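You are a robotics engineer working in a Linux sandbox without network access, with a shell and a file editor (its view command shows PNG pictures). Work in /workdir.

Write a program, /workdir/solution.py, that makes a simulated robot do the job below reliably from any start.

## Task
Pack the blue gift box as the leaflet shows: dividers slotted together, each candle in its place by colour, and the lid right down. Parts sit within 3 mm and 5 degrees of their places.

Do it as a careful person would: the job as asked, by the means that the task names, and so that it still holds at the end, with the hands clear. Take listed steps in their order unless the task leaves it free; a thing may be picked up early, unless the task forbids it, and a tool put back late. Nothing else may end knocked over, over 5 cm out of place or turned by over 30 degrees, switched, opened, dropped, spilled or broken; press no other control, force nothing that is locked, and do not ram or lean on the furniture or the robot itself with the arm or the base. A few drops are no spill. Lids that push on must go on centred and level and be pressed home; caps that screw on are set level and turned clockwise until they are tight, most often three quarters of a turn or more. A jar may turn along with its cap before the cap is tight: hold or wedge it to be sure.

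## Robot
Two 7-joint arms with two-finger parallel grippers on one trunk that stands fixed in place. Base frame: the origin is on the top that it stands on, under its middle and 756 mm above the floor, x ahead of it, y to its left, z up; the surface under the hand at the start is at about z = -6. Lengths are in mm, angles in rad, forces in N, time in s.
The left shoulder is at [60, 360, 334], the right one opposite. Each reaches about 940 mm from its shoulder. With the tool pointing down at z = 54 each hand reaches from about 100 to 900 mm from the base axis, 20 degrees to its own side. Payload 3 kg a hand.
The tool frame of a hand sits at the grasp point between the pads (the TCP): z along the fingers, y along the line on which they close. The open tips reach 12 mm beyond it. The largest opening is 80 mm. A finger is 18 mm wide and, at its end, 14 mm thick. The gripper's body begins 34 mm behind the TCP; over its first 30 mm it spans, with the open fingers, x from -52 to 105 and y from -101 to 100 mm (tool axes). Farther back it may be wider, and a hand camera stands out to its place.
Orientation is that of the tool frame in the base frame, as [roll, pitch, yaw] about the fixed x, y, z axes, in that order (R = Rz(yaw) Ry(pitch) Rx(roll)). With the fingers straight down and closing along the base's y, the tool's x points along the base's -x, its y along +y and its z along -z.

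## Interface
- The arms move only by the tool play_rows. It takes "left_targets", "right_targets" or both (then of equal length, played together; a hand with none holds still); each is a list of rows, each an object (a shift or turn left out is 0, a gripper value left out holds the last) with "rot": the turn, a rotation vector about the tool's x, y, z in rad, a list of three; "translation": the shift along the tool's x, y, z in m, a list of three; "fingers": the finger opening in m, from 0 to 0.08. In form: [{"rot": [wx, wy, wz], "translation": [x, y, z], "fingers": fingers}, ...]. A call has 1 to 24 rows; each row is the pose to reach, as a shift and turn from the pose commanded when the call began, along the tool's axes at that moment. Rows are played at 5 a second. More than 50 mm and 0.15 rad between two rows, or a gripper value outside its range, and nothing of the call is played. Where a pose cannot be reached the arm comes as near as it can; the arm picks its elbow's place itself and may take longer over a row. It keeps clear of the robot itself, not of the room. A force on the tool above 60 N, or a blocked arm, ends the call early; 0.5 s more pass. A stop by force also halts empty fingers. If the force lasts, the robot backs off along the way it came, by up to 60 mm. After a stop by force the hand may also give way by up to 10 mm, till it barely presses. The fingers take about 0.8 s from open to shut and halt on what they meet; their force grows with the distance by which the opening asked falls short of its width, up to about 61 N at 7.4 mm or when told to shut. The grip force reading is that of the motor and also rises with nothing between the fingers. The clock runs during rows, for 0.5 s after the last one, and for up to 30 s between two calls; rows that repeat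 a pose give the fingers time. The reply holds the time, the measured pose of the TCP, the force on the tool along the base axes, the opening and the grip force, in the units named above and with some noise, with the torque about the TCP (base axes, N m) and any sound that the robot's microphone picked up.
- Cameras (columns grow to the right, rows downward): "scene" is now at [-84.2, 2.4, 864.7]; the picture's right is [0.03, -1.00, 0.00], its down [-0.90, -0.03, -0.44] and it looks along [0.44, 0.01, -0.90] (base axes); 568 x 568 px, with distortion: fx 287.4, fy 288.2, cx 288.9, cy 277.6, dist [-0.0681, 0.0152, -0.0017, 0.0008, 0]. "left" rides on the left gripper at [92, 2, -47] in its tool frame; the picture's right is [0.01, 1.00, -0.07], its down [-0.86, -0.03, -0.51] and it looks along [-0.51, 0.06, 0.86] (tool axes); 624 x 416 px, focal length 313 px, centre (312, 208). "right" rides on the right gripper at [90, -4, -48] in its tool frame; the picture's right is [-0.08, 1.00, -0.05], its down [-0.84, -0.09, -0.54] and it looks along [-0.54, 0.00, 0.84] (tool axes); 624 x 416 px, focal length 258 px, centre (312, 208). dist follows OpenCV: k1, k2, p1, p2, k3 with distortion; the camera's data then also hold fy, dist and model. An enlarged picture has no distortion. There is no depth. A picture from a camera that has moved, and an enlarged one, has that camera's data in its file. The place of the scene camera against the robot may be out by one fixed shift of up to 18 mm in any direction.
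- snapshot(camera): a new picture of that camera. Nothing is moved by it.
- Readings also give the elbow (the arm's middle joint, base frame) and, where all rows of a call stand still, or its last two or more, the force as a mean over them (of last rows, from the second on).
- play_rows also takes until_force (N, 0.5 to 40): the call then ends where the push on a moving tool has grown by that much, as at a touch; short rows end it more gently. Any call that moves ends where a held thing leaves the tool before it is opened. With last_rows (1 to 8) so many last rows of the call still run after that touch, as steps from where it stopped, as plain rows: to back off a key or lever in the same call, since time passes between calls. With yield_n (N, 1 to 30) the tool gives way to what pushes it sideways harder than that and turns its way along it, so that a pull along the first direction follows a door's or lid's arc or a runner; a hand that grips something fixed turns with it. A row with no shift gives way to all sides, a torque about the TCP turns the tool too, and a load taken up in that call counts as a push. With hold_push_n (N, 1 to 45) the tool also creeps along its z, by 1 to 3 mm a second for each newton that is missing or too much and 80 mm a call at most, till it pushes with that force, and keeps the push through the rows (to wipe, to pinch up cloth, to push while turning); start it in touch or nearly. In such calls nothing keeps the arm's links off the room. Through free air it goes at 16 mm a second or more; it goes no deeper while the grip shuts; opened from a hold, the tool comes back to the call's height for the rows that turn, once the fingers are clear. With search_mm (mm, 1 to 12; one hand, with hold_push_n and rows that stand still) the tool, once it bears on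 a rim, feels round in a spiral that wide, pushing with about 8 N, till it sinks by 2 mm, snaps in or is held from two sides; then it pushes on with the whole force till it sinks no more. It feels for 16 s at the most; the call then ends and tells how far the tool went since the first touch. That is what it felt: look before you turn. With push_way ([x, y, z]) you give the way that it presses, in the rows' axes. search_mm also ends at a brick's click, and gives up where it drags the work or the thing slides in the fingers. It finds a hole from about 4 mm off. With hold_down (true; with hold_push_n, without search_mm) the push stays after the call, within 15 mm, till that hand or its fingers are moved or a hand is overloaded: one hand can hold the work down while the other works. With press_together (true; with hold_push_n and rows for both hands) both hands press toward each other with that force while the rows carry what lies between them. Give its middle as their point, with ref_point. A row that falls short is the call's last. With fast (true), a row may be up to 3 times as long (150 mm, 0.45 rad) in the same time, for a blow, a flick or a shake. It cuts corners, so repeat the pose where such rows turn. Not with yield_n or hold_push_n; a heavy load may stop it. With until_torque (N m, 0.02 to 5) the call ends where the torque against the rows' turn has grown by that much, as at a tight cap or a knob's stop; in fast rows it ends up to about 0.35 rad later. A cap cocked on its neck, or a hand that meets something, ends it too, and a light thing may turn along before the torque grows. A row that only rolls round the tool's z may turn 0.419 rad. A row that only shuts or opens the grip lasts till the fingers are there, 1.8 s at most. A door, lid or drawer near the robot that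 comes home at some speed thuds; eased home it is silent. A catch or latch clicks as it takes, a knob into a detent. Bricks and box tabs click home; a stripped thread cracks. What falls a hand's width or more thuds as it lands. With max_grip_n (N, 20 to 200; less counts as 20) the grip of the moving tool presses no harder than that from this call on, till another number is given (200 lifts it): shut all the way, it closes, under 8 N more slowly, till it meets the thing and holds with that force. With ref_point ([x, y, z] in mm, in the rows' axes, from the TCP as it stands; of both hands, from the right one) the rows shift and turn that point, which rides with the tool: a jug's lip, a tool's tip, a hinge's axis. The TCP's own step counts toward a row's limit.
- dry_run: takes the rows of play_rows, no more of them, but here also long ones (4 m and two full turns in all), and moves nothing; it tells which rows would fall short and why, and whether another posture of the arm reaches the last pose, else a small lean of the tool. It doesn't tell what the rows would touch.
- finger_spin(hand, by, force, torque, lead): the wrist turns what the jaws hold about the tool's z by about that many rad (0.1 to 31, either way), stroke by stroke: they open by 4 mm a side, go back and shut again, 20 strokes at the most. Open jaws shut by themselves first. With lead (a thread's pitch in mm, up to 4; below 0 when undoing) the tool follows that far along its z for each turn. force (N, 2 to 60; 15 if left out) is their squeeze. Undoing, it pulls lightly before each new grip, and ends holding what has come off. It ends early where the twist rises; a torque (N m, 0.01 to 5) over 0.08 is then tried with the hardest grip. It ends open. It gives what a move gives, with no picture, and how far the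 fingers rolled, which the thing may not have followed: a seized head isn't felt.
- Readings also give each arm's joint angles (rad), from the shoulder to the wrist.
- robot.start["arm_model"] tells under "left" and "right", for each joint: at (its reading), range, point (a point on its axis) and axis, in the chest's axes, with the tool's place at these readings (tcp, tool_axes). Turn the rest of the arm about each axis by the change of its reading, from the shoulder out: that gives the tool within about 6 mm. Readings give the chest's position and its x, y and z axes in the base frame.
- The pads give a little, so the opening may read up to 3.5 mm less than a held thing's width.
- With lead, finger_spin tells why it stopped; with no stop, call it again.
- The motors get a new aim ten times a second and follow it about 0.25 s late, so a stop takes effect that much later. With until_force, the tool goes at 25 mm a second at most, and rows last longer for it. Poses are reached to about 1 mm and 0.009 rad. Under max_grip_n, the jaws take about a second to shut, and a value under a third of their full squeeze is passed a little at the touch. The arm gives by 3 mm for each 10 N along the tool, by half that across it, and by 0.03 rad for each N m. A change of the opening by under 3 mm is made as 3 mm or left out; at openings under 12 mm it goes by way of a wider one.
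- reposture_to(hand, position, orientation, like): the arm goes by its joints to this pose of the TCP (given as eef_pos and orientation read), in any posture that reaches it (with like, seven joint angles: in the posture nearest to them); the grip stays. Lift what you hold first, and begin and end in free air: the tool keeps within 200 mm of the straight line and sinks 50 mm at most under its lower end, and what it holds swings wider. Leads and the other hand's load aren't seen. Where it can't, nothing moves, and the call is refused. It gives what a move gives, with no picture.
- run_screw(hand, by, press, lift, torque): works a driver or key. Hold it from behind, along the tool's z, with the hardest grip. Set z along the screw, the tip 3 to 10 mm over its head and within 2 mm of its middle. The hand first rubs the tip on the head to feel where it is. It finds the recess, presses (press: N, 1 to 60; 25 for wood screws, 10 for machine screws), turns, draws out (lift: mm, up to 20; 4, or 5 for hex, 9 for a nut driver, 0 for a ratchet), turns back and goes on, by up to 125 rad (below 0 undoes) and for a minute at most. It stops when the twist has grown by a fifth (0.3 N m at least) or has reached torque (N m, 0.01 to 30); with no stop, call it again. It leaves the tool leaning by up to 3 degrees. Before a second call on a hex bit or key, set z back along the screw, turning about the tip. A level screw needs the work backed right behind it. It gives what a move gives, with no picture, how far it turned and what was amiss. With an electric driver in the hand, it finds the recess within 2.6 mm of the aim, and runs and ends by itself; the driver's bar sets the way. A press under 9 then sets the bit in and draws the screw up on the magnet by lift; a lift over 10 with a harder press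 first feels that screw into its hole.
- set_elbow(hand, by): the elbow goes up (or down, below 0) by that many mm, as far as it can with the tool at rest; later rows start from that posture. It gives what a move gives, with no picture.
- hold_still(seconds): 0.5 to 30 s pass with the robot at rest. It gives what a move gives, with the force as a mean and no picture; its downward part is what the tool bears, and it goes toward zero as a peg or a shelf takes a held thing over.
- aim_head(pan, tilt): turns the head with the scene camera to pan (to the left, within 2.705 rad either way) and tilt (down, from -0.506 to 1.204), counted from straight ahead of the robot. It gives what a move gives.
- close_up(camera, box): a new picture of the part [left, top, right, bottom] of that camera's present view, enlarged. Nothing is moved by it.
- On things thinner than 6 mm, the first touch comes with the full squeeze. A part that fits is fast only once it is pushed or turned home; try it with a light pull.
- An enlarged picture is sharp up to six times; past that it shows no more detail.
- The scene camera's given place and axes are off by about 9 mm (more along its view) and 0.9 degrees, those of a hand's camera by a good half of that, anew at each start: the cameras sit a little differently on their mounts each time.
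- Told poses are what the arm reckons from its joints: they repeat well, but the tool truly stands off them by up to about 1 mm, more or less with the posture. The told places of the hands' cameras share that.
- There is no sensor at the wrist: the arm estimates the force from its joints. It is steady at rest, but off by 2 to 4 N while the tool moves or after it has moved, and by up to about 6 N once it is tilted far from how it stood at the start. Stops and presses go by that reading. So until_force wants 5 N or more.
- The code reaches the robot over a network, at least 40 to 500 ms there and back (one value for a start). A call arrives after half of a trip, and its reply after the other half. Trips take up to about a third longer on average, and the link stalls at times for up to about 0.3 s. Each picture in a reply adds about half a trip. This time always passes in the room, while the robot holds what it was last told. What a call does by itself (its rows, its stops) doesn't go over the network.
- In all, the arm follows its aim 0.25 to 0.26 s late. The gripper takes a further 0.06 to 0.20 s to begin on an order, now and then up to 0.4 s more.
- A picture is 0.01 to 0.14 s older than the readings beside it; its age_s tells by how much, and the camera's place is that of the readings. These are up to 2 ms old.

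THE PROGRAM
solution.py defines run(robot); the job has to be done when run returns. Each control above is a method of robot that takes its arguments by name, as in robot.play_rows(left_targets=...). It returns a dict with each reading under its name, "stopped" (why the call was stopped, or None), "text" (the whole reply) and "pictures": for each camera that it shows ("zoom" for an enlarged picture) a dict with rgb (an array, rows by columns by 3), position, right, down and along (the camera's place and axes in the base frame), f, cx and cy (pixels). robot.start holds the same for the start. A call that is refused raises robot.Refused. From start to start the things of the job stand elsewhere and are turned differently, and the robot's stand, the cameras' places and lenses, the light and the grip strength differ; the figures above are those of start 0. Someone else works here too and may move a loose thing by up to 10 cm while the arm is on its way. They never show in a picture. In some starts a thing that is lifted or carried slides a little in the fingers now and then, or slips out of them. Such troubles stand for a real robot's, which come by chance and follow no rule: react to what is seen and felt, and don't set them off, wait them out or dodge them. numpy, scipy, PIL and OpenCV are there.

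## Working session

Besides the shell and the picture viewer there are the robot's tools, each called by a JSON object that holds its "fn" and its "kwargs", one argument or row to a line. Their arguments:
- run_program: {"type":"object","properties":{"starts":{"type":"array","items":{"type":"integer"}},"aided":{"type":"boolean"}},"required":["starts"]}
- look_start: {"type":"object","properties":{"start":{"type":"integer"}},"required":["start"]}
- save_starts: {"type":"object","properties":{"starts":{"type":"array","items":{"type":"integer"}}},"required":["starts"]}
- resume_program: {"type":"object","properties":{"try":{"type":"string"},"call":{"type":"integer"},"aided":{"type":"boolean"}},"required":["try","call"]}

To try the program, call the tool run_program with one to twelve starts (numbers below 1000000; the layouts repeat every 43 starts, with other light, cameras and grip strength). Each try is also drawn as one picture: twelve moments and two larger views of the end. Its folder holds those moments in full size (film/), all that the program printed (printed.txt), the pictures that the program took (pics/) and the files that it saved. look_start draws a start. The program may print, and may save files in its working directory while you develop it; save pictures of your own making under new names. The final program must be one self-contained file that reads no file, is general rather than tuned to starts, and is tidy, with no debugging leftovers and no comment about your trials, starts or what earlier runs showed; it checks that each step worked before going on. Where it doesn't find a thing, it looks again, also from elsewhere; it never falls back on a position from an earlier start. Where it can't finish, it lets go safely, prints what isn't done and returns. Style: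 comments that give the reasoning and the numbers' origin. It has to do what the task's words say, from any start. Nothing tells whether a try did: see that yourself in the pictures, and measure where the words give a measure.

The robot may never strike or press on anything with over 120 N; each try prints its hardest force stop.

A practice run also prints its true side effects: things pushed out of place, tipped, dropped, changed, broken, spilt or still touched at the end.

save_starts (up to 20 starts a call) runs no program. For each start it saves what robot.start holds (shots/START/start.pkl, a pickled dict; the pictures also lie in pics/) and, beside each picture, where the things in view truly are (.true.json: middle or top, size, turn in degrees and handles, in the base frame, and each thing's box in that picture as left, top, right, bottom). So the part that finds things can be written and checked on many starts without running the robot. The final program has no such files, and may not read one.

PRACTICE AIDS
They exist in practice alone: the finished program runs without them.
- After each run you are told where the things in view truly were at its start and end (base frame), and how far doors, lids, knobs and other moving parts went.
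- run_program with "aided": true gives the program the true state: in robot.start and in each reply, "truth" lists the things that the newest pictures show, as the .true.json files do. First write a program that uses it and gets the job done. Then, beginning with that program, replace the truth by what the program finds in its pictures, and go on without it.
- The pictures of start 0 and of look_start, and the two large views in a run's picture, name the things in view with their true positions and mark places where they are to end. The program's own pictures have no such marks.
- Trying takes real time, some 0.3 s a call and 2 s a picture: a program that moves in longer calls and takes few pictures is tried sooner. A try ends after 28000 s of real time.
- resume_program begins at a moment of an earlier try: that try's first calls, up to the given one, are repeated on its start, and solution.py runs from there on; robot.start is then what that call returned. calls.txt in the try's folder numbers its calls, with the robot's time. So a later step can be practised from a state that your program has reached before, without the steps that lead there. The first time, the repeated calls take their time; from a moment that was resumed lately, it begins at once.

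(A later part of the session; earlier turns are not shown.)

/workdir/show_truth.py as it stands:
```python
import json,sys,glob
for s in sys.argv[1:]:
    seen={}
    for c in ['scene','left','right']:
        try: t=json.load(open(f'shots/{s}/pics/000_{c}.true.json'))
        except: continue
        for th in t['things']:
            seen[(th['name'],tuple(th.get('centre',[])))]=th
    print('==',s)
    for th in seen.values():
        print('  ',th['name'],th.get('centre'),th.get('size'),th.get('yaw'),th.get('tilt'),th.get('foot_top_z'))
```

```bash
cd /workdir; python3 show_truth.py $(seq 0 30) > truth_all.txt; for n in "gift box \[" "gift box lid" "long div" "leaflet"; do echo $n; grep "$n" truth_all.txt; done; echo; grep -E "==|votive" truth_all.txt | awk '/==/{s=$2} /votive/{ if ($10!=0) print s,$0}'; cut -d'[' -f1 truth_all.txt | sort | uniq -c | grep -v ==
cat > solution.py <<'E'
import numpy as np
from PIL import Image
def run(robot):
    print(robot.start.get('truth'))
    r=robot.reposture_to(hand='right',position=[400,-600,400],orientation=[np.pi,0,np.pi])
    print(r['text'])
    r=robot.reposture_to(hand='left',position=[400,600,400],orientation=[np.pi,0,np.pi])
    r=robot.snapshot(camera='scene')
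    print(r['text'])
    for t in r['truth']:
        if t['name'] in ('gift box leaflet','gift box','divider board','gift box lid'):
            b=t['box']
            z=robot.close_up(camera='scene',box=b)
            print(z['text'],{k:v for k,v in z['pictures']['zoom'].items() if k!='rgb'},z['pictures']['zoom']['rgb'].shape)
            if 'leaflet' in t['name']:
                cx=(b[0]+b[2])/2; cy=(b[1]+b[3])/2
                for bb in ([b[0],b[1],cx,cy+10],[cx,b[1],b[2],cy+10],[b[0],cy-10,cx,b[3]],[cx,cy-10,b[2],b[3]]):
                    z=robot.close_up(camera='scene',box=[int(v) for v in bb])
E
```

```text
gift box \[
   gift box [330.0, 46.0, 11.0] [148.0, 101.0, 35.0] -172.0 0 [-6.0, 28.0]
   gift box [394.0, 32.0, 15.0] [154.0, 105.0, 36.0] -58.0 0 [-3.0, 33.0]
   gift box [381.0, 7.0, 16.0] [148.0, 102.0, 35.0] 49.0 0 [-2.0, 33.0]
   gift box [414.0, 16.0, 8.0] [150.0, 103.0, 35.0] -94.0 0 [-9.0, 26.0]
   gift box [319.0, 87.0, 13.0] [147.0, 100.0, 34.0] -74.0 0 [-4.0, 30.0]
   gift box [355.0, -92.0, 17.0] [154.0, 105.0, 36.0] 136.0 0 [-1.0, 35.0]
   gift box [301.0, 19.0, 11.0] [144.0, 99.0, 34.0] -149.0 0 [-6.0, 28.0]
   gift box [230.0, -54.0, 10.0] [153.0, 105.0, 36.0] -122.0 0 [-7.0, 28.0]
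   gift box [283.0, 141.0, 17.0] [143.0, 98.0, 33.0] 3.0 0 [0.0, 33.0]
   gift box [411.0, 175.0, 13.0] [143.0, 98.0, 34.0] 153.0 0 [-4.0, 29.0]
   gift box [298.0, 51.0, 15.0] [145.0, 100.0, 34.0] 179.0 0 [-2.0, 32.0]
   gift box [430.0, -74.0, 16.0] [152.0, 104.0, 35.0] -50.0 0 [-2.0, 34.0]
   gift box [294.0, 83.0, 12.0] [153.0, 105.0, 36.0] -154.0 0 [-6.0, 30.0]
   gift box [343.0, 52.0, 12.0] [151.0, 103.0, 35.0] 155.0 0 [-5.0, 30.0]
   gift box [342.0, -14.0, 12.0] [147.0, 101.0, 34.0] 29.0 0 [-5.0, 30.0]
   gift box [384.0, 10.0, 10.0] [143.0, 98.0, 34.0] 75.0 0 [-7.0, 27.0]
   gift box [373.0, 95.0, 16.0] [146.0, 100.0, 34.0] -6.0 0 [-1.0, 33.0]
   gift box [402.0, 42.0, 14.0] [150.0, 103.0, 35.0] -47.0 0 [-4.0, 31.0]
   gift box [365.0, 62.0, 17.0] [154.0, 105.0, 36.0] -122.0 0 [0.0, 35.0]
   gift box [326.0, -17.0, 12.0] [145.0, 100.0, 34.0] -139.0 0 [-5.0, 29.0]
   gift box [310.0, 103.0, 8.0] [144.0, 98.0, 34.0] -98.0 0 [-9.0, 24.0]
   gift box [351.0, -32.0, 17.0] [145.0, 99.0, 34.0] 164.0 0 [0.0, 33.0]
   gift box [275.0, 56.0, 15.0] [151.0, 103.0, 35.0] -100.0 0 [-2.0, 33.0]
   gift box [272.0, -21.0, 17.0] [148.0, 102.0, 35.0] -171.0 0 [0.0, 34.0]
   gift box [304.0, 34.0, 10.0] [151.0, 104.0, 35.0] -175.0 0 [-8.0, 27.0]
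   gift box [344.0, -52.0, 9.0] [150.0, 103.0, 35.0] 45.0 0 [-9.0, 26.0]
   gift box [363.0, -34.0, 15.0] [144.0, 99.0, 34.0] 15.0 0 [-1.0, 32.0]
   gift box [366.0, 22.0, 14.0] [154.0, 105.0, 36.0] 84.0 0 [-4.0, 32.0]
   gift box [409.0, -1.0, 9.0] [149.0, 102.0, 35.0] 102.0 0 [-9.0, 26.0]
   gift box [318.0, 137.0, 8.0] [144.0, 99.0, 34.0] 16.0 0 [-9.0, 24.0]
   gift box [414.0, -34.0, 12.0] [148.0, 101.0, 35.0] -92.0 0 [-5.0, 29.0]
gift box lid
   gift box lid [462.0, -236.0, 36.0] [148.0, 101.0, 63.0] -101.0 0 [5.0, 68.0]
   gift box lid [450.0, -268.0, 40.0] [154.0, 105.0, 65.0] 114.0 0 [8.0, 73.0]
   gift box lid [407.0, -222.0, 40.0] [148.0, 102.0, 63.0] -98.0 0 [8.0, 72.0]
   gift box lid [454.0, -239.0, 33.0] [150.0, 103.0, 64.0] -74.0 0 [1.0, 65.0]
   gift box lid [372.0, -245.0, 38.0] [147.0, 100.0, 62.0] 15.0 0 [7.0, 69.0]
   gift box lid [400.0, -346.0, 42.0] [154.0, 105.0, 66.0] 83.0 0 [10.0, 75.0]
   gift box lid [372.0, -280.0, 36.0] [144.0, 99.0, 61.0] 1.0 0 [5.0, 67.0]
   gift box lid [386.0, -336.0, 36.0] [153.0, 105.0, 65.0] 136.0 0 [3.0, 68.0]
   gift box lid [315.0, -148.0, 41.0] [143.0, 98.0, 61.0] -151.0 0 [11.0, 72.0]
   gift box lid [395.0, -153.0, 38.0] [143.0, 98.0, 61.0] 119.0 0 [7.0, 68.0]
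   gift box lid [356.0, -281.0, 41.0] [145.0, 100.0, 62.0] 97.0 0 [10.0, 71.0]
   gift box lid [465.0, -336.0, 41.0] [152.0, 104.0, 65.0] -114.0 0 [8.0, 73.0]
   gift box lid [399.0, -203.0, 38.0] [153.0, 105.0, 65.0] 173.0 0 [6.0, 71.0]
   gift box lid [366.0, -279.0, 38.0] [151.0, 103.0, 64.0] -88.0 0 [6.0, 70.0]
   gift box lid [420.0, -283.0, 37.0] [147.0, 101.0, 63.0] -179.0 0 [6.0, 69.0]
   gift box lid [399.0, -344.0, 34.0] [143.0, 98.0, 61.0] -95.0 0 [3.0, 64.0]
   gift box lid [374.0, -152.0, 41.0] [146.0, 100.0, 62.0] 81.0 0 [10.0, 72.0]
   gift box lid [357.0, -296.0, 39.0] [150.0, 103.0, 64.0] 163.0 0 [7.0, 71.0]
   gift box lid [463.0, -282.0, 44.0] [154.0, 105.0, 65.0] 126.0 0 [11.0, 77.0]
   gift box lid [464.0, -293.0, 37.0] [145.0, 100.0, 62.0] 61.0 0 [6.0, 68.0]
   gift box lid [399.0, -146.0, 32.0] [144.0, 98.0, 61.0] 120.0 0 [2.0, 63.0]
   gift box lid [366.0, -337.0, 41.0] [145.0, 99.0, 62.0] 98.0 0 [10.0, 72.0]
   gift box lid [404.0, -266.0, 40.0] [151.0, 103.0, 64.0] 162.0 0 [8.0, 72.0]
   gift box lid [396.0, -339.0, 42.0] [148.0, 102.0, 63.0] -175.0 0 [11.0, 74.0]
   gift box lid [487.0, -263.0, 35.0] [151.0, 104.0, 64.0] -78.0 0 [3.0, 68.0]
   gift box lid [431.0, -361.0, 34.0] [150.0, 103.0, 64.0] -112.0 0 [2.0, 66.0]
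   gift box lid [444.0, -255.0, 40.0] [144.0, 99.0, 61.0] 83.0 0 [10.0, 71.0]
   gift box lid [440.0, -214.0, 39.0] [154.0, 105.0, 65.0] -1.0 0 [7.0, 72.0]
   gift box lid [388.0, -303.0, 35.0] [149.0, 102.0, 64.0] 128.0 0 [3.0, 66.0]
   gift box lid [359.0, -243.0, 32.0] [144.0, 99.0, 61.0] -112.0 0 [1.0, 62.0]
   gift box lid [387.0, -355.0, 37.0] [148.0, 101.0, 63.0] -78.0 0 [6.0, 69.0]
long div
   long divider [262.0, 252.0, 22.0] [136.0, 2.0, 31.0] 96.0 0 [7.0, 38.0]
   long divider [273.0, 316.0, 27.0] [141.0, 2.0, 32.0] 94.0 0 [11.0, 43.0]
   long divider [237.0, 282.0, 27.0] [137.0, 2.0, 31.0] 110.0 0 [12.0, 43.0]
   long divider [285.0, 322.0, 20.0] [138.0, 2.0, 31.0] 90.0 0 [4.0, 36.0]
   long divider [261.0, 342.0, 24.0] [135.0, 2.0, 30.0] 87.0 0 [9.0, 39.0]
   long divider [307.0, 255.0, 29.0] [142.0, 2.0, 32.0] 72.0 0 [13.0, 45.0]
   long divider [252.0, 358.0, 22.0] [133.0, 2.0, 30.0] 95.0 0 [7.0, 37.0]
   long divider [210.0, 240.0, 22.0] [141.0, 2.0, 32.0] 97.0 0 [6.0, 38.0]
   long divider [256.0, 425.0, 24.0] [132.0, 2.0, 30.0] 89.0 0 [9.0, 39.0]
   long divider [254.0, 306.0, 27.0] [134.0, 2.0, 30.0] 87.0 0 [11.0, 42.0]
   long divider [269.0, 215.0, 28.0] [140.0, 2.0, 31.0] 94.0 0 [12.0, 43.0]
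   long divider [235.0, 410.0, 24.0] [141.0, 2.0, 32.0] 97.0 0 [8.0, 40.0]
   long divider [298.0, 288.0, 24.0] [139.0, 2.0, 31.0] 81.0 0 [9.0, 40.0]
   long divider [290.0, 258.0, 24.0] [136.0, 2.0, 31.0] 90.0 0 [9.0, 39.0]
   long divider [296.0, 309.0, 21.0] [132.0, 2.0, 30.0] 84.0 0 [6.0, 36.0]
   long divider [290.0, 352.0, 28.0] [134.0, 2.0, 30.0] 101.0 0 [12.0, 43.0]
   long divider [297.0, 312.0, 26.0] [138.0, 2.0, 31.0] 86.0 0 [10.0, 41.0]
   long divider [251.0, 294.0, 29.0] [141.0, 2.0, 32.0] 101.0 0 [13.0, 45.0]
   long divider [266.0, 264.0, 24.0] [134.0, 2.0, 30.0] 92.0 0 [9.0, 39.0]
   long divider [250.0, 378.0, 19.0] [132.0, 2.0, 30.0] 93.0 0 [4.0, 34.0]
   long divider [220.0, 257.0, 28.0] [133.0, 2.0, 30.0] 99.0 0 [13.0, 43.0]
   long divider [220.0, 347.0, 27.0] [139.0, 2.0, 31.0] 91.0 0 [11.0, 43.0]
   long divider [220.0, 207.0, 29.0] [136.0, 2.0, 31.0] 98.0 0 [13.0, 44.0]
   long divider [243.0, 310.0, 22.0] [139.0, 2.0, 31.0] 98.0 0 [6.0, 37.0]
   long divider [277.0, 222.0, 20.0] [138.0, 2.0, 31.0] 101.0 0 [5.0, 36.0]
   long divider [228.0, 312.0, 27.0] [132.0, 2.0, 30.0] 97.0 0 [12.0, 42.0]
   long divider [281.0, 318.0, 26.0] [141.0, 2.0, 32.0] 82.0 0 [10.0, 42.0]
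   long divider [209.0, 248.0, 21.0] [137.0, 2.0, 31.0] 100.0 0 [5.0, 36.0]
   long divider [263.0, 402.0, 19.0] [133.0, 2.0, 30.0] 89.0 0 [4.0, 34.0]
   long divider [308.0, 271.0, 23.0] [136.0, 2.0, 31.0] 89.0 0 [8.0, 39.0]
leaflet
   gift box leaflet [663.0, -294.0, 126.0] [420.0, 193.0, 265.0] -84.0 0 [-6.0, 259.0]
   gift box leaflet [646.0, -338.0, 129.0] [420.0, 193.0, 265.0] -88.0 0 [-3.0, 262.0]
   gift box leaflet [637.0, -317.0, 131.0] [420.0, 193.0, 265.0] -85.0 0 [-2.0, 264.0]
   gift box leaflet [657.0, -286.0, 123.0] [420.0, 193.0, 265.0] -86.0 0 [-9.0, 256.0]
   gift box leaflet [590.0, -313.0, 128.0] [420.0, 193.0, 265.0] -94.0 0 [-4.0, 261.0]
   gift box leaflet [592.0, -419.0, 132.0] [420.0, 193.0, 265.0] -96.0 0 [-1.0, 264.0]
   gift box leaflet [602.0, -307.0, 127.0] [420.0, 193.0, 265.0] -89.0 0 [-6.0, 259.0]
   gift box leaflet [597.0, -360.0, 125.0] [420.0, 193.0, 265.0] -87.0 0 [-7.0, 258.0]
   gift box leaflet [526.0, -232.0, 133.0] [420.0, 193.0, 265.0] -96.0 0 [0.0, 265.0]
   gift box leaflet [588.0, -212.0, 129.0] [420.0, 193.0, 265.0] -92.0 0 [-4.0, 261.0]
   gift box leaflet [588.0, -318.0, 131.0] [420.0, 193.0, 265.0] -90.0 0 [-2.0, 264.0]
   gift box leaflet [673.0, -368.0, 131.0] [420.0, 193.0, 265.0] -84.0 0 [-2.0, 263.0]
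   gift box leaflet [631.0, -174.0, 127.0] [420.0, 193.0, 265.0] -86.0 0 [-6.0, 260.0]
   gift box leaflet [589.0, -364.0, 127.0] [420.0, 193.0, 265.0] -94.0 0 [-5.0, 260.0]
   gift box leaflet [656.0, -395.0, 128.0] [420.0, 193.0, 265.0] -86.0 0 [-5.0, 260.0]
   gift box leaflet [606.0, -366.0, 126.0] [420.0, 193.0, 265.0] -91.0 0 [-7.0, 258.0]
   gift box leaflet [566.0, -253.0, 132.0] [420.0, 193.0, 265.0] -99.0 0 [-1.0, 265.0]
   gift box leaflet [595.0, -352.0, 129.0] [420.0, 193.0, 265.0] -92.0 0 [-4.0, 262.0]
   gift box leaflet [661.0, -263.0, 132.0] [420.0, 193.0, 265.0] -86.0 0 [0.0, 265.0]
   gift box leaflet [650.0, -336.0, 128.0] [420.0, 193.0, 265.0] -86.0 0 [-5.0, 261.0]
   gift box leaflet [632.0, -237.0, 123.0] [420.0, 193.0, 265.0] -87.0 0 [-9.0, 256.0]
   gift box leaflet [613.0, -338.0, 132.0] [420.0, 193.0, 265.0] -83.0 0 [0.0, 265.0]
   gift box leaflet [614.0, -281.0, 130.0] [420.0, 193.0, 265.0] -86.0 0 [-2.0, 263.0]
   gift box leaflet [633.0, -375.0, 132.0] [420.0, 193.0, 265.0] -85.0 0 [0.0, 265.0]
   gift box leaflet [670.0, -224.0, 125.0] [420.0, 193.0, 265.0] -82.0 0 [-8.0, 257.0]
   gift box leaflet [659.0, -359.0, 124.0] [420.0, 193.0, 265.0] -85.0 0 [-9.0, 257.0]
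   gift box leaflet [651.0, -277.0, 131.0] [420.0, 193.0, 265.0] -83.0 0 [-1.0, 264.0]
   gift box leaflet [649.0, -324.0, 128.0] [420.0, 193.0, 265.0] -88.0 0 [-4.0, 261.0]
   gift box leaflet [617.0, -347.0, 124.0] [420.0, 193.0, 265.0] -86.0 0 [-9.0, 257.0]
   gift box leaflet [584.0, -258.0, 123.0] [420.0, 193.0, 265.0] -91.0 0 [-9.0, 256.0]
   gift box leaflet [598.0, -348.0, 127.0] [420.0, 193.0, 265.0] -94.0 0 [-5.0, 260.0]

5    cream votive [564.0, 370.0, 19.0] [41.0, 41.0, 58.0] -18.0 90 [-5.0, 43.0]
5    yellow votive [593.0, 242.0, 19.0] [41.0, 41.0, 58.0] -112.0 90 [-9.0, 48.0]
5    cream votive [171.0, -206.0, 20.0] [41.0, 41.0, 58.0] 85.0 90 [-8.0, 48.0]
6    yellow votive [142.0, -241.0, 13.0] [38.0, 38.0, 54.0] -89.0 90 [-10.0, 35.0]
6    purple votive [286.0, 191.0, 13.0] [38.0, 38.0, 54.0] -175.0 90 [-8.0, 35.0]
8    cream votive [511.0, 464.0, 19.0] [38.0, 38.0, 54.0] 87.0 90 [-2.0, 40.0]
12    cream votive [245.0, -365.0, 14.0] [41.0, 41.0, 58.0] -175.0 90 [-14.0, 43.0]
14    yellow votive [174.0, -346.0, 14.0] [39.0, 39.0, 55.0] -91.0 90 [-9.0, 37.0]
19    purple votive [532.0, 333.0, 14.0] [39.0, 39.0, 55.0] -94.0 90 [-8.0, 37.0]
22    purple votive [156.0, -261.0, 17.0] [40.0, 40.0, 57.0] 93.0 90 [-10.0, 45.0]
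23    cream votive [496.0, 217.0, 19.0] [39.0, 39.0, 56.0] 100.0 90 [-4.0, 42.0]
23    purple votive [225.0, -185.0, 19.0] [39.0, 39.0, 56.0] 3.0 90 [-4.0, 42.0]
24    purple votive [419.0, 519.0, 12.0] [40.0, 40.0, 57.0] 9.0 90 [-16.0, 40.0]
27    yellow votive [183.0, -344.0, 16.0] [41.0, 41.0, 58.0] 87.0 90 [-8.0, 40.0]
27    purple votive [480.0, 479.0, 16.0] [41.0, 41.0, 58.0] 174.0 90 [-13.0, 44.0]
     62    cream votive 
     28    divider board 
     31    gift box 
     31    gift box leaflet 
     31    gift box lid 
     27    lid board 
     30    long divider 
     61    purple votive 
     62    short divider 
     30    yellow t-shirt 
     62    yellow votive 
```

{"fn": "run_program", "kwargs": {
  "starts": [0,5],
  "aided": true
}}

```text
start 0: the program crashed; ended at 4 s after 3 calls; force stops 0; side effects: none; picture: runs/003_start0/film.png
truly, at the start (base frame, mm): gift box middle [330.0, 46.0, 11.0], turned -172.0 degrees; long divider middle [262.0, 252.0, 22.0], turned 96.0 degrees; short divider middle [305.0, 257.0, 22.0], turned 96.0 degrees; short divider middle [348.0, 261.0, 22.0], turned 96.0 degrees; purple votive middle [330.0, -409.0, 33.0], turned 140.0 degrees; cream votive middle [376.0, 387.0, 32.0], turned -93.0 degrees; yellow votive middle [431.0, 419.0, 21.0], turned -80.0 degrees; yellow votive middle [235.0, -329.0, 21.0], turned -56.0 degrees; cream votive middle [256.0, -405.0, 21.0], turned 78.0 degrees; purple votive middle [317.0, 370.0, 32.0], turned -25.0 degrees; gift box lid middle [462.0, -236.0, 36.0], turned -101.0 degrees; gift box leaflet middle [663.0, -294.0, 126.0], turned -84.0 degrees; yellow t-shirt middle [626.0, 97.0, 39.0], its own corners (two of the hem, then the upper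 outer ends) [[525.0, 130.0, -5.0], [558.0, 115.0, -5.0], [533.0, 49.0, 24.0], [533.0, 62.0, -3.0]], the middle of its top edge [686.0, 80.0, 72.0], 12% lying open; lid board middle [398.0, -295.0, -1.0], turned -82.0 degrees; divider board middle [343.0, 261.0, 5.0], turned -84.0 degrees
truly, at the end (base frame, mm): gift box middle [330.0, 46.0, 11.0], turned -172.0 degrees; long divider middle [262.0, 252.0, 22.0], turned 96.0 degrees; short divider middle [305.0, 257.0, 22.0], turned 96.0 degrees; short divider middle [348.0, 261.0, 22.0], turned 96.0 degrees; purple votive middle [330.0, -409.0, 33.0], turned 140.0 degrees; cream votive middle [376.0, 387.0, 32.0], turned -93.0 degrees; yellow votive middle [431.0, 419.0, 21.0], turned -80.0 degrees; yellow votive middle [235.0, -329.0, 21.0], turned -56.0 degrees; cream votive middle [256.0, -405.0, 21.0], turned 78.0 degrees; purple votive middle [317.0, 370.0, 32.0], turned -25.0 degrees; gift box lid middle [462.0, -236.0, 36.0], turned -101.0 degrees
[431.0, 419.0, 21.0], 'size': [39.0, 39.0, 56.0], 'yaw': -80.0, 'tilt': 0, 'foot_top_z': [-6.0, 49.0]}, {'name': 'yellow votive', 'centre': [235.0, -329.0, 21.0], 'size': [39.0, 39.0, 56.0], 'yaw': -56.0, 'tilt': 0, 'foot_top_z': [-6.0, 49.0]}, {'name': 'cream votive', 'centre': [256.0, -405.0, 21.0], 'size': [39.0, 39.0, 56.0], 'yaw': 78.0, 'tilt': 0, 'foot_top_z': [-6.0, 49.0]}, {'name': 'purple votive', 'centre': [317.0, 370.0, 32.0], 'size': [39.0, 39.0, 56.0], 'yaw': -25.0, 'tilt': 0, 'foot_top_z': [4.0, 60.0]}, {'name': 'gift box lid', 'centre': [462.0, -236.0, 36.0], 'size': [148.0, 101.0, 63.0], 'yaw': -101.0, 'tilt': 0, 'foot_top_z': [5.0, 68.0]}, {'name': 'gift box leaflet', 'centre': [663.0, -294.0, 126.0], 'size': [420.0, 193.0, 265.0], 'yaw': -84.0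, 'tilt': 0, 'foot_top_z': [-6.0, 259.0]}, {'name': 'yellow t-shirt', 'centre': [626.0, 97.0, 39.0], 'corners': [[554.0, -5.0, -2.0], [682.0, -16.0, 3.0], [706.0, 190.0, 62.0], [522.0, 189.0, 8.0]], 'top_z': 134.0, 'own_corners': [[525.0, 130.0, -5.0], [558.0, 115.0, -5.0], [533.0, 49.0, 24.0], [533.0, 62.0, -3.0]], 'lies_open': 0.12, 'neck': [686.0, 80.0, 72.0]}, {'name': 'lid board', 'centre': [398.0, -295.0, -1.0], 'size': [268.0, 265.0, 11.0], 'yaw': -82.0, 'tilt': 0, 'foot_top_z': [-6.0, 5.0]}, {'name': 'divider board', 'centre': [343.0, 261.0, 5.0], 'size': [250.0, 269.0, 22.0], 'yaw': -84.0, 'tilt': 0, 'foot_top_z': [-6.0, 16.0]}]
time: 1.4
left_eef_pos: [601.8, 192.5, 294.6]
left_orientation: [-3.142, -0.001, 3.142]
left_ft_force: [-0.4, 0.2, -0.5]
left_torque: [-0.01, 0.0, 0.08]
left_finger_gap: 80.0
left_gripper_force: 0.1
left_joint angles: [0.237, 0.094, 0.063, 2.051, -0.007, 0.998, 0.304]
left_elbow: [166.9, 329.1, 641.0]
right_eef_pos: [399.6, -600.7, 400.6]
right_orientation: [3.142, 0.005, 3.14]
right_ft_force: [-0.6, 1.3, 0.0]
right_torque: [0.04, -0.03, 0.01]
right_finger_gap: 80.0
right_gripper_force: 0.0
right_joint angles: [-0.18, -0.485, -0.375, 2.347, -0.18, 1.25, -0.457]
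right_elbow: [-24.0, -376.0, 648.8]
chest position: [-0.0, 0.1, 333.9]
chest axes: [[1.0, -0.0003, 0.0], [0.0003, 1.0, 0.0], [0.0, 0.0, 1.0]]
head pan, tilt: [0.033, 1.112]
taken
Traceback (most recent call last):
  File "solution.py", line 12, in run
    b=t['box']
      ~^^^^^^^
KeyError: 'box'

start 5: the program crashed; ended at 4 s after 3 calls; force stops 0; side effects: none; picture: runs/003_start5/film.png
truly, at the start (base frame, mm): gift box middle [355.0, -92.0, 17.0], turned 136.0 degrees; long divider middle [307.0, 255.0, 29.0], turned 72.0 degrees; short divider middle [350.0, 242.0, 29.0], turned 72.0 degrees; short divider middle [392.0, 228.0, 29.0], turned 72.0 degrees; cream votive middle [564.0, 370.0, 19.0], turned -18.0 degrees; purple votive middle [198.0, -406.0, 38.0], turned -65.0 degrees; yellow votive middle [593.0, 242.0, 19.0], turned -112.0 degrees; yellow votive middle [220.0, -307.0, 38.0], turned -170.0 degrees; purple votive middle [386.0, 360.0, 39.0], turned -1.0 degrees; cream votive middle [171.0, -206.0, 20.0], turned 85.0 degrees; gift box lid middle [400.0, -346.0, 42.0], turned 83.0 degrees; yellow t-shirt middle [637.0, -7.0, 45.0], its own corners (two of the hem, then the upper outer ends) [[545.0, 45.0, 1.0], [574.0, 24.0, 1.0], [536.0, -36.0, 30.0], [539.0, -23.0, 3.0]], the middle of its top edge [693.0, -35.0, 78.0], 12% lying open; divider board middle [388.0, 230.0, 11.0], turned -108.0 degrees; gift box leaflet middle [592.0, -419.0, 132.0], turned -96.0 degrees; lid board middle [338.0, -341.0, 4.0], turned -101.0 degrees
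truly, at the end (base frame, mm): gift box middle [355.0, -92.0, 17.0], turned 136.0 degrees; long divider middle [307.0, 255.0, 29.0], turned 72.0 degrees; short divider middle [350.0, 242.0, 29.0], turned 72.0 degrees; short divider middle [392.0, 228.0, 29.0], turned 72.0 degrees; cream votive middle [564.0, 370.0, 19.0], turned -18.0 degrees; purple votive middle [198.0, -406.0, 38.0], turned -65.0 degrees; yellow votive middle [593.0, 242.0, 19.0], turned -112.0 degrees; yellow votive middle [220.0, -307.0, 38.0], turned -170.0 degrees; purple votive middle [386.0, 360.0, 39.0], turned -1.0 degrees; cream votive middle [171.0, -206.0, 20.0], turned 85.0 degrees; gift box lid middle [400.0, -346.0, 42.0], turned 83.0 degrees; gift box leaflet middle [592.0, -419.0, 132.0], turned -96.0 degrees
, 242.0, 19.0], 'size': [41.0, 41.0, 58.0], 'yaw': -112.0, 'tilt': 90, 'foot_top_z': [-9.0, 48.0]}, {'name': 'yellow votive', 'centre': [220.0, -307.0, 38.0], 'size': [41.0, 41.0, 58.0], 'yaw': -170.0, 'tilt': 0, 'foot_top_z': [10.0, 67.0]}, {'name': 'purple votive', 'centre': [386.0, 360.0, 39.0], 'size': [41.0, 41.0, 58.0], 'yaw': -1.0, 'tilt': 0, 'foot_top_z': [10.0, 68.0]}, {'name': 'cream votive', 'centre': [171.0, -206.0, 20.0], 'size': [41.0, 41.0, 58.0], 'yaw': 85.0, 'tilt': 90, 'foot_top_z': [-8.0, 48.0]}, {'name': 'gift box lid', 'centre': [400.0, -346.0, 42.0], 'size': [154.0, 105.0, 66.0], 'yaw': 83.0, 'tilt': 0, 'foot_top_z': [10.0, 75.0]}, {'name': 'yellow t-shirt', 'centre': [637.0, -7.0, 45.0], 'corners': [[547.0, -93.0, 4.0], [669.0, -129.0, 8.0], [733.0, 68.0, 67.0], [554.0, 104.0, 14.0]], 'top_z': 140.0, 'own_corners': [[545.0, 45.0, 1.0], [574.0, 24.0, 1.0], [536.0, -36.0, 30.0], [539.0, -23.0, 3.0]], 'lies_open': 0.12, 'neck': [693.0, -35.0, 78.0]}, {'name':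 'divider board', 'centre': [388.0, 230.0, 11.0], 'size': [260.0, 280.0, 23.0], 'yaw': -108.0, 'tilt': 0, 'foot_top_z': [-1.0, 22.0]}, {'name': 'gift box leaflet', 'centre': [592.0, -419.0, 132.0], 'size': [420.0, 193.0, 265.0], 'yaw': -96.0, 'tilt': 0, 'foot_top_z': [-1.0, 264.0]}, {'name': 'lid board', 'centre': [338.0, -341.0, 4.0], 'size': [268.0, 261.0, 10.0], 'yaw': -101.0, 'tilt': 0, 'foot_top_z': [-1.0, 10.0]}]
time: 2.0
left_eef_pos: [547.9, 388.4, 251.8]
left_orientation: [3.141, 0.0, -3.142]
left_ft_force: [-1.1, 0.1, -1.6]
left_torque: [-0.08, -0.12, 0.0]
left_finger_gap: 80.0
left_gripper_force: 0.0
left_joint angles: [-0.07, -0.07, 0.012, 2.374, 0.0, 0.838, -0.059]
left_elbow: [120.0, 363.1, 655.0]
right_eef_pos: [399.1, -599.9, 399.9]
right_orientation: [3.138, 0.005, 3.142]
right_ft_force: [0.4, -0.8, -0.4]
right_torque: [-0.04, 0.03, -0.07]
right_finger_gap: 80.0
right_gripper_force: 0.1
right_joint angles: [0.073, -0.55, -0.583, 2.342, -0.298, 1.281, -0.353]
right_elbow: [-42.9, -413.1, 640.1]
chest position: [-0.2, 0.0, 333.9]
chest axes: [[1.0, -0.0004, 0.0], [0.0004, 1.0, 0.0], [0.0, 0.0, 1.0]]
head pan, tilt: [-0.117, 1.096]
taken
Traceback (most recent call last):
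  File "solution.py", line 12, in run
    b=t['box']
      ~^^^^^^^
KeyError: 'box'
```

```bash
cd /workdir; cat > solution.py <<'E'
import numpy as np, cv2
from PIL import Image
def proj(p,X):
    R=np.array([p['right'],p['down'],p['along']])
    K=np.array([[p['f'],0,p['cx']],[0,p.get('fy',p['f']),p['cy']],[0,0,1]])
    Y=(np.array(X,float)-p['position'])@R.T
    return cv2.projectPoints(Y.reshape(-1,3),np.zeros(3),np.zeros(3),K,np.array(p.get('dist',np.zeros(5)),float))[0].reshape(-1,2)
def run(robot):
    r=robot.reposture_to(hand='right',position=[300,-650,450],orientation=[np.pi,0,np.pi])
    r=robot.reposture_to(hand='left',position=[300,650,450],orientation=[np.pi,0,np.pi])
    r=robot.snapshot(camera='scene')
    p=r['pictures']['scene']
    for t in r['truth']:
        if t['name'] in ('gift box leaflet','gift box','divider board','gift box lid'):
            a=np.radians(t['yaw']); Rz=np.array([[np.cos(a),-np.sin(a),0],[np.sin(a),np.cos(a),0],[0,0,1]])
            X=[t['centre']+Rz@(np.array(t['size'])*[i,j,k]/2) for i in(-1,1) for j in (-1,1) for k in (-1,1)]
            uv=proj(p,X); b=[int(v) for v in (*uv.min(0),*uv.max(0))]
            z=robot.close_up(camera='scene',box=b)
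            print(z['text'],b,{k:v for k,v in z['pictures']['zoom'].items() if k!='rgb'},z['pictures']['zoom']['rgb'].shape)
            if 'leaflet' in t['name']:
                cx=(b[0]+b[2])/2; cy=(b[1]+b[3])/2
                for bb in ([b[0],b[1],cx,cy+10],[cx,b[1],b[2],cy+10],[b[0],cy-10,cx,b[3]],[cx,cy-10,b[2],b[3]]):
                    z=robot.close_up(camera='scene',box=[int(v) for v in bb])
E
```

```text
(no output)
```

{"fn": "run_program", "kwargs": {
  "starts": [0,5],
  "aided": true
}}

```text
start 0: the program ran to its end; ended at 4 s after 5 calls; force stops 0; side effects: none; picture: runs/004_start0/film.png
truly, at the start (base frame, mm): gift box middle [330.0, 46.0, 11.0], turned -172.0 degrees; long divider middle [262.0, 252.0, 22.0], turned 96.0 degrees; short divider middle [305.0, 257.0, 22.0], turned 96.0 degrees; short divider middle [348.0, 261.0, 22.0], turned 96.0 degrees; purple votive middle [330.0, -409.0, 33.0], turned 140.0 degrees; cream votive middle [376.0, 387.0, 32.0], turned -93.0 degrees; yellow votive middle [431.0, 419.0, 21.0], turned -80.0 degrees; yellow votive middle [235.0, -329.0, 21.0], turned -56.0 degrees; cream votive middle [256.0, -405.0, 21.0], turned 78.0 degrees; purple votive middle [317.0, 370.0, 32.0], turned -25.0 degrees; gift box lid middle [462.0, -236.0, 36.0], turned -101.0 degrees; gift box leaflet middle [663.0, -294.0, 126.0], turned -84.0 degrees; yellow t-shirt middle [626.0, 97.0, 39.0], its own corners (two of the hem, then the upper outer ends) [[525.0, 130.0, -5.0], [558.0, 115.0, -5.0], [533.0, 49.0, 24.0], [533.0, 62.0, -3.0]], the middle of its top edge [686.0, 80.0, 72.0], 12% lying open; lid board middle [398.0, -295.0, -1.0], turned -82.0 degrees; divider board middle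 [343.0, 261.0, 5.0], turned -84.0 degrees
truly, at the end (base frame, mm): gift box middle [330.0, 46.0, 11.0], turned -172.0 degrees; long divider middle [262.0, 252.0, 22.0], turned 96.0 degrees; short divider middle [305.0, 257.0, 22.0], turned 96.0 degrees; short divider middle [348.0, 261.0, 22.0], turned 96.0 degrees; purple votive middle [330.0, -409.0, 33.0], turned 140.0 degrees; cream votive middle [376.0, 387.0, 32.0], turned -93.0 degrees; yellow votive middle [431.0, 419.0, 21.0], turned -80.0 degrees; yellow votive middle [235.0, -329.0, 21.0], turned -56.0 degrees; cream votive middle [256.0, -405.0, 21.0], turned 78.0 degrees; purple votive middle [317.0, 370.0, 32.0], turned -25.0 degrees; gift box lid middle [462.0, -236.0, 36.0], turned -101.0 degrees
11.84 times; it has an f, cx and cy of its own [262, 255, 297, 303] {'position': array([-84.2,   2.5, 864.7]), 'right': array([ 0.0328, -0.9995,  0.    ]), 'down': array([-0.8963, -0.0294, -0.4424]), 'along': array([ 0.4422,  0.0145, -0.8968]), 'f': 3403.8, 'cx': 395.3, 'cy': 267.0, 'age_s': 0.039} (568, 568, 3)
11.18 times; it has an f, cx and cy of its own [338, 222, 388, 264] {'position': array([-84.2,   2.5, 864.7]), 'right': array([ 0.0327, -0.9995,  0.    ]), 'down': array([-0.8963, -0.0293, -0.4424]), 'along': array([ 0.4422,  0.0145, -0.8968]), 'f': 3212.7, 'cx': -550.2, 'cy': 672.0, 'age_s': 0.042} (568, 568, 3)

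start 5: the program ran to its end; ended at 5 s after 5 calls; force stops 0; side effects: none; picture: runs/004_start5/film.png
truly, at the start (base frame, mm): gift box middle [355.0, -92.0, 17.0], turned 136.0 degrees; long divider middle [307.0, 255.0, 29.0], turned 72.0 degrees; short divider middle [350.0, 242.0, 29.0], turned 72.0 degrees; short divider middle [392.0, 228.0, 29.0], turned 72.0 degrees; cream votive middle [564.0, 370.0, 19.0], turned -18.0 degrees; purple votive middle [198.0, -406.0, 38.0], turned -65.0 degrees; yellow votive middle [593.0, 242.0, 19.0], turned -112.0 degrees; yellow votive middle [220.0, -307.0, 38.0], turned -170.0 degrees; purple votive middle [386.0, 360.0, 39.0], turned -1.0 degrees; cream votive middle [171.0, -206.0, 20.0], turned 85.0 degrees; gift box lid middle [400.0, -346.0, 42.0], turned 83.0 degrees; yellow t-shirt middle [637.0, -7.0, 45.0], its own corners (two of the hem, then the upper outer ends) [[545.0, 45.0, 1.0], [574.0, 24.0, 1.0], [536.0, -36.0, 30.0], [539.0, -23.0, 3.0]], the middle of its top edge [693.0, -35.0, 78.0], 12% lying open; divider board middle [388.0, 230.0, 11.0], turned -108.0 degrees; gift box leaflet middle [592.0, -419.0, 132.0], turned -96.0 degrees; lid board middle [338.0, -341.0, 4.0], turned -101.0 degrees
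truly, at the end (base frame, mm): gift box middle [355.0, -92.0, 17.0], turned 136.0 degrees; long divider middle [307.0, 255.0, 29.0], turned 72.0 degrees; short divider middle [350.0, 242.0, 29.0], turned 72.0 degrees; short divider middle [392.0, 228.0, 29.0], turned 72.0 degrees; cream votive middle [564.0, 370.0, 19.0], turned -18.0 degrees; purple votive middle [198.0, -406.0, 38.0], turned -65.0 degrees; yellow votive middle [593.0, 242.0, 19.0], turned -112.0 degrees; yellow votive middle [220.0, -307.0, 38.0], turned -170.0 degrees; purple votive middle [386.0, 360.0, 39.0], turned -1.0 degrees; cream votive middle [171.0, -206.0, 20.0], turned 85.0 degrees; gift box lid middle [400.0, -346.0, 42.0], turned 83.0 degrees
9.15 times; it has an f, cx and cy of its own [271, 243, 332, 305] {'position': array([-83.2,  -9. , 865.9]), 'right': array([-0.1157, -0.9933,  0.    ]), 'down': array([-0.8837,  0.1029, -0.4567]), 'along': array([ 0.4536, -0.0528, -0.8896]), 'f': 2990.8, 'cx': 193.3, 'cy': 308.5, 'age_s': 0.042} (568, 568, 3)
9.09 times; it has an f, cx and cy of its own [355, 226, 416, 268] {'position': array([-83.1,  -8.9, 865.9]), 'right': array([-0.1158, -0.9933,  0.    ]), 'down': array([-0.8837,  0.103 , -0.4566]), 'along': array([ 0.4536, -0.0529, -0.8896]), 'f': 2973.3, 'cx': -578.9, 'cy': 556.7, 'age_s': 0.049} (568, 568, 3)
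```

```bash
cd /workdir; ls runs runs/004*; ls runs/004*/pics; cat runs/004_start0/calls.txt
```

```text
runs:
003_start0
003_start5
004_start0
004_start5

runs/004_start0:
calls.txt
film
film.png
pics
printed.txt
solution.py

runs/004_start5:
calls.txt
film
film.png
pics
printed.txt
solution.py
runs/004_start0/pics:
000_left.json
000_left.png
000_right.json
000_right.png
000_scene.json
000_scene.png
003_scene.json
003_scene.png
004_zoom.json
004_zoom.png
005_zoom.json
005_zoom.png

runs/004_start5/pics:
000_left.json
000_left.png
000_right.json
000_right.png
000_scene.json
000_scene.png
003_scene.json
003_scene.png
004_zoom.json
004_zoom.png
005_zoom.json
005_zoom.png
1 1.6 s reposture_to
2 3.9 s reposture_to
3 4.0 s snapshot
4 4.2 s close_up
5 4.3 s close_up
```

```bash
cd /workdir; cat > mont.py <<'E'
import sys,numpy as np
from PIL import Image,ImageDraw
out=sys.argv[1]; n=int(sys.argv[2]); sc=float(sys.argv[3]); fs=sys.argv[4:]
ims=[]
for f in fs:
    im=Image.open(f).convert('RGB'); im=im.resize((int(im.width*sc),int(im.height*sc)),Image.LANCZOS)
    ImageDraw.Draw(im).text((2,2),f.replace('runs/','').replace('pics/',''),fill=(255,0,0)); ims.append(im)
w=max(i.width for i in ims); h=max(i.height for i in ims)
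M=Image.new('RGB',(w*n,h*((len(ims)+n-1)//n)))
for i,im in enumerate(ims): M.paste(im,(i%n*w,i//n*h))
M.save(out)
E
python3 mont.py m.png 3 1 runs/004_start{0,5}/pics/00[345]*.png
```

```text
(no output)
```

View /workdir/m.png

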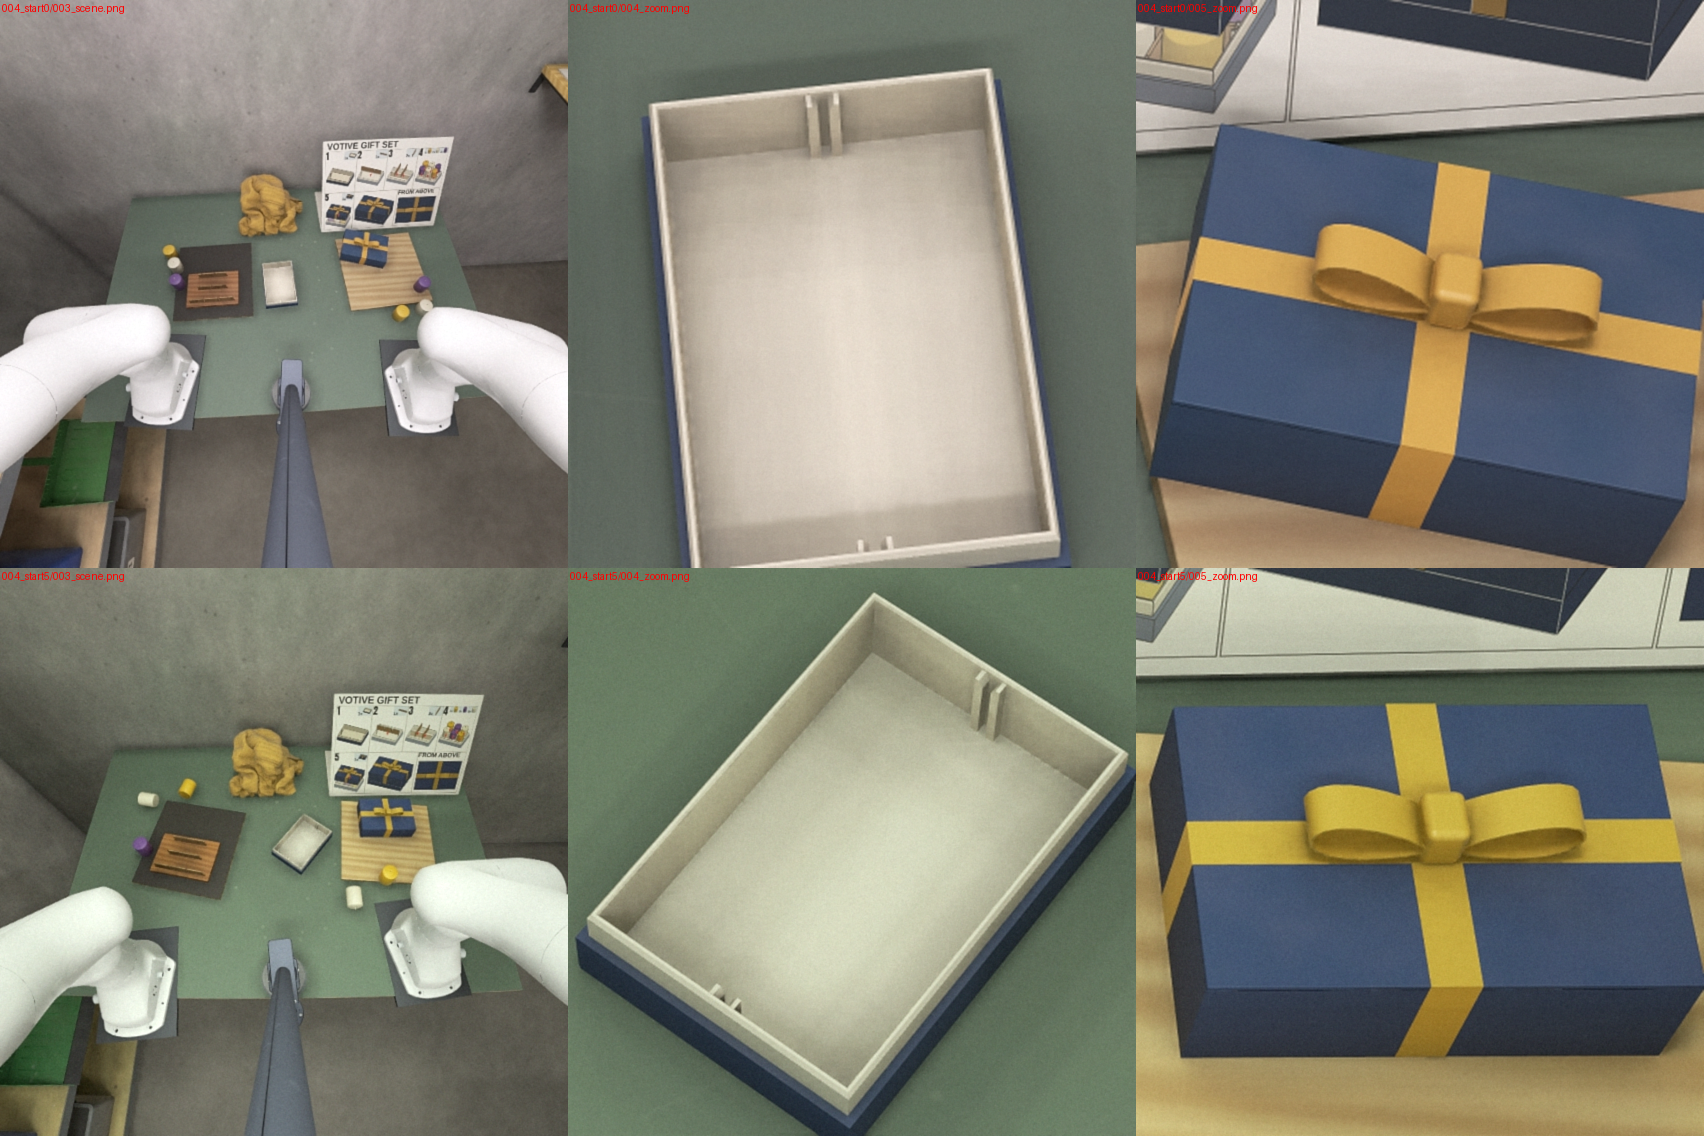

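View /workdir/runs/004_start5/film.png

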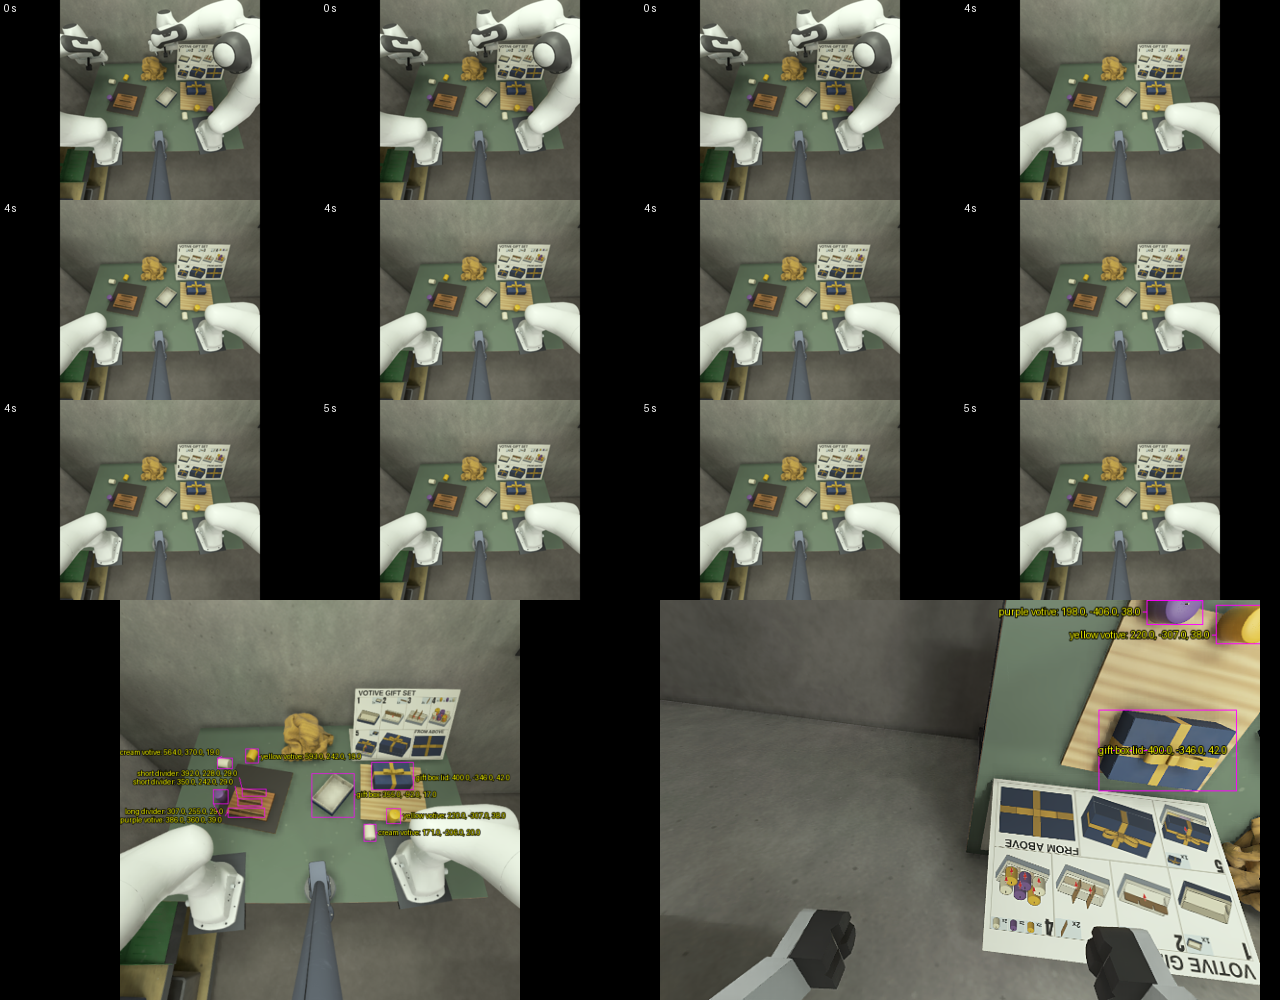

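```bash
cd /workdir; python3 - <<'E'
s=open('solution.py').read()
s=s.replace("for t in r['truth']:","for t in robot.start['truth']:").replace("('gift box leaflet','gift box','divider board','gift box lid')","('gift box leaflet','long divider','cream votive')")
s=s.replace("b=[int(v) for v in (*uv.min(0),*uv.max(0))]","b=[int(v) for v in (*(uv.min(0)-12),*(uv.max(0)+12))]")
s=s.replace("[300,-650,450],orientation=[np.pi,0,np.pi]","[60,-850,400],orientation=[np.pi,0,np.pi/2]").replace("[300,650,450],orientation=[np.pi,0,np.pi]","[60,850,400],orientation=[np.pi,0,-np.pi/2]")
open('solution.py','w').write(s)
E
```

```text
(no output)
```

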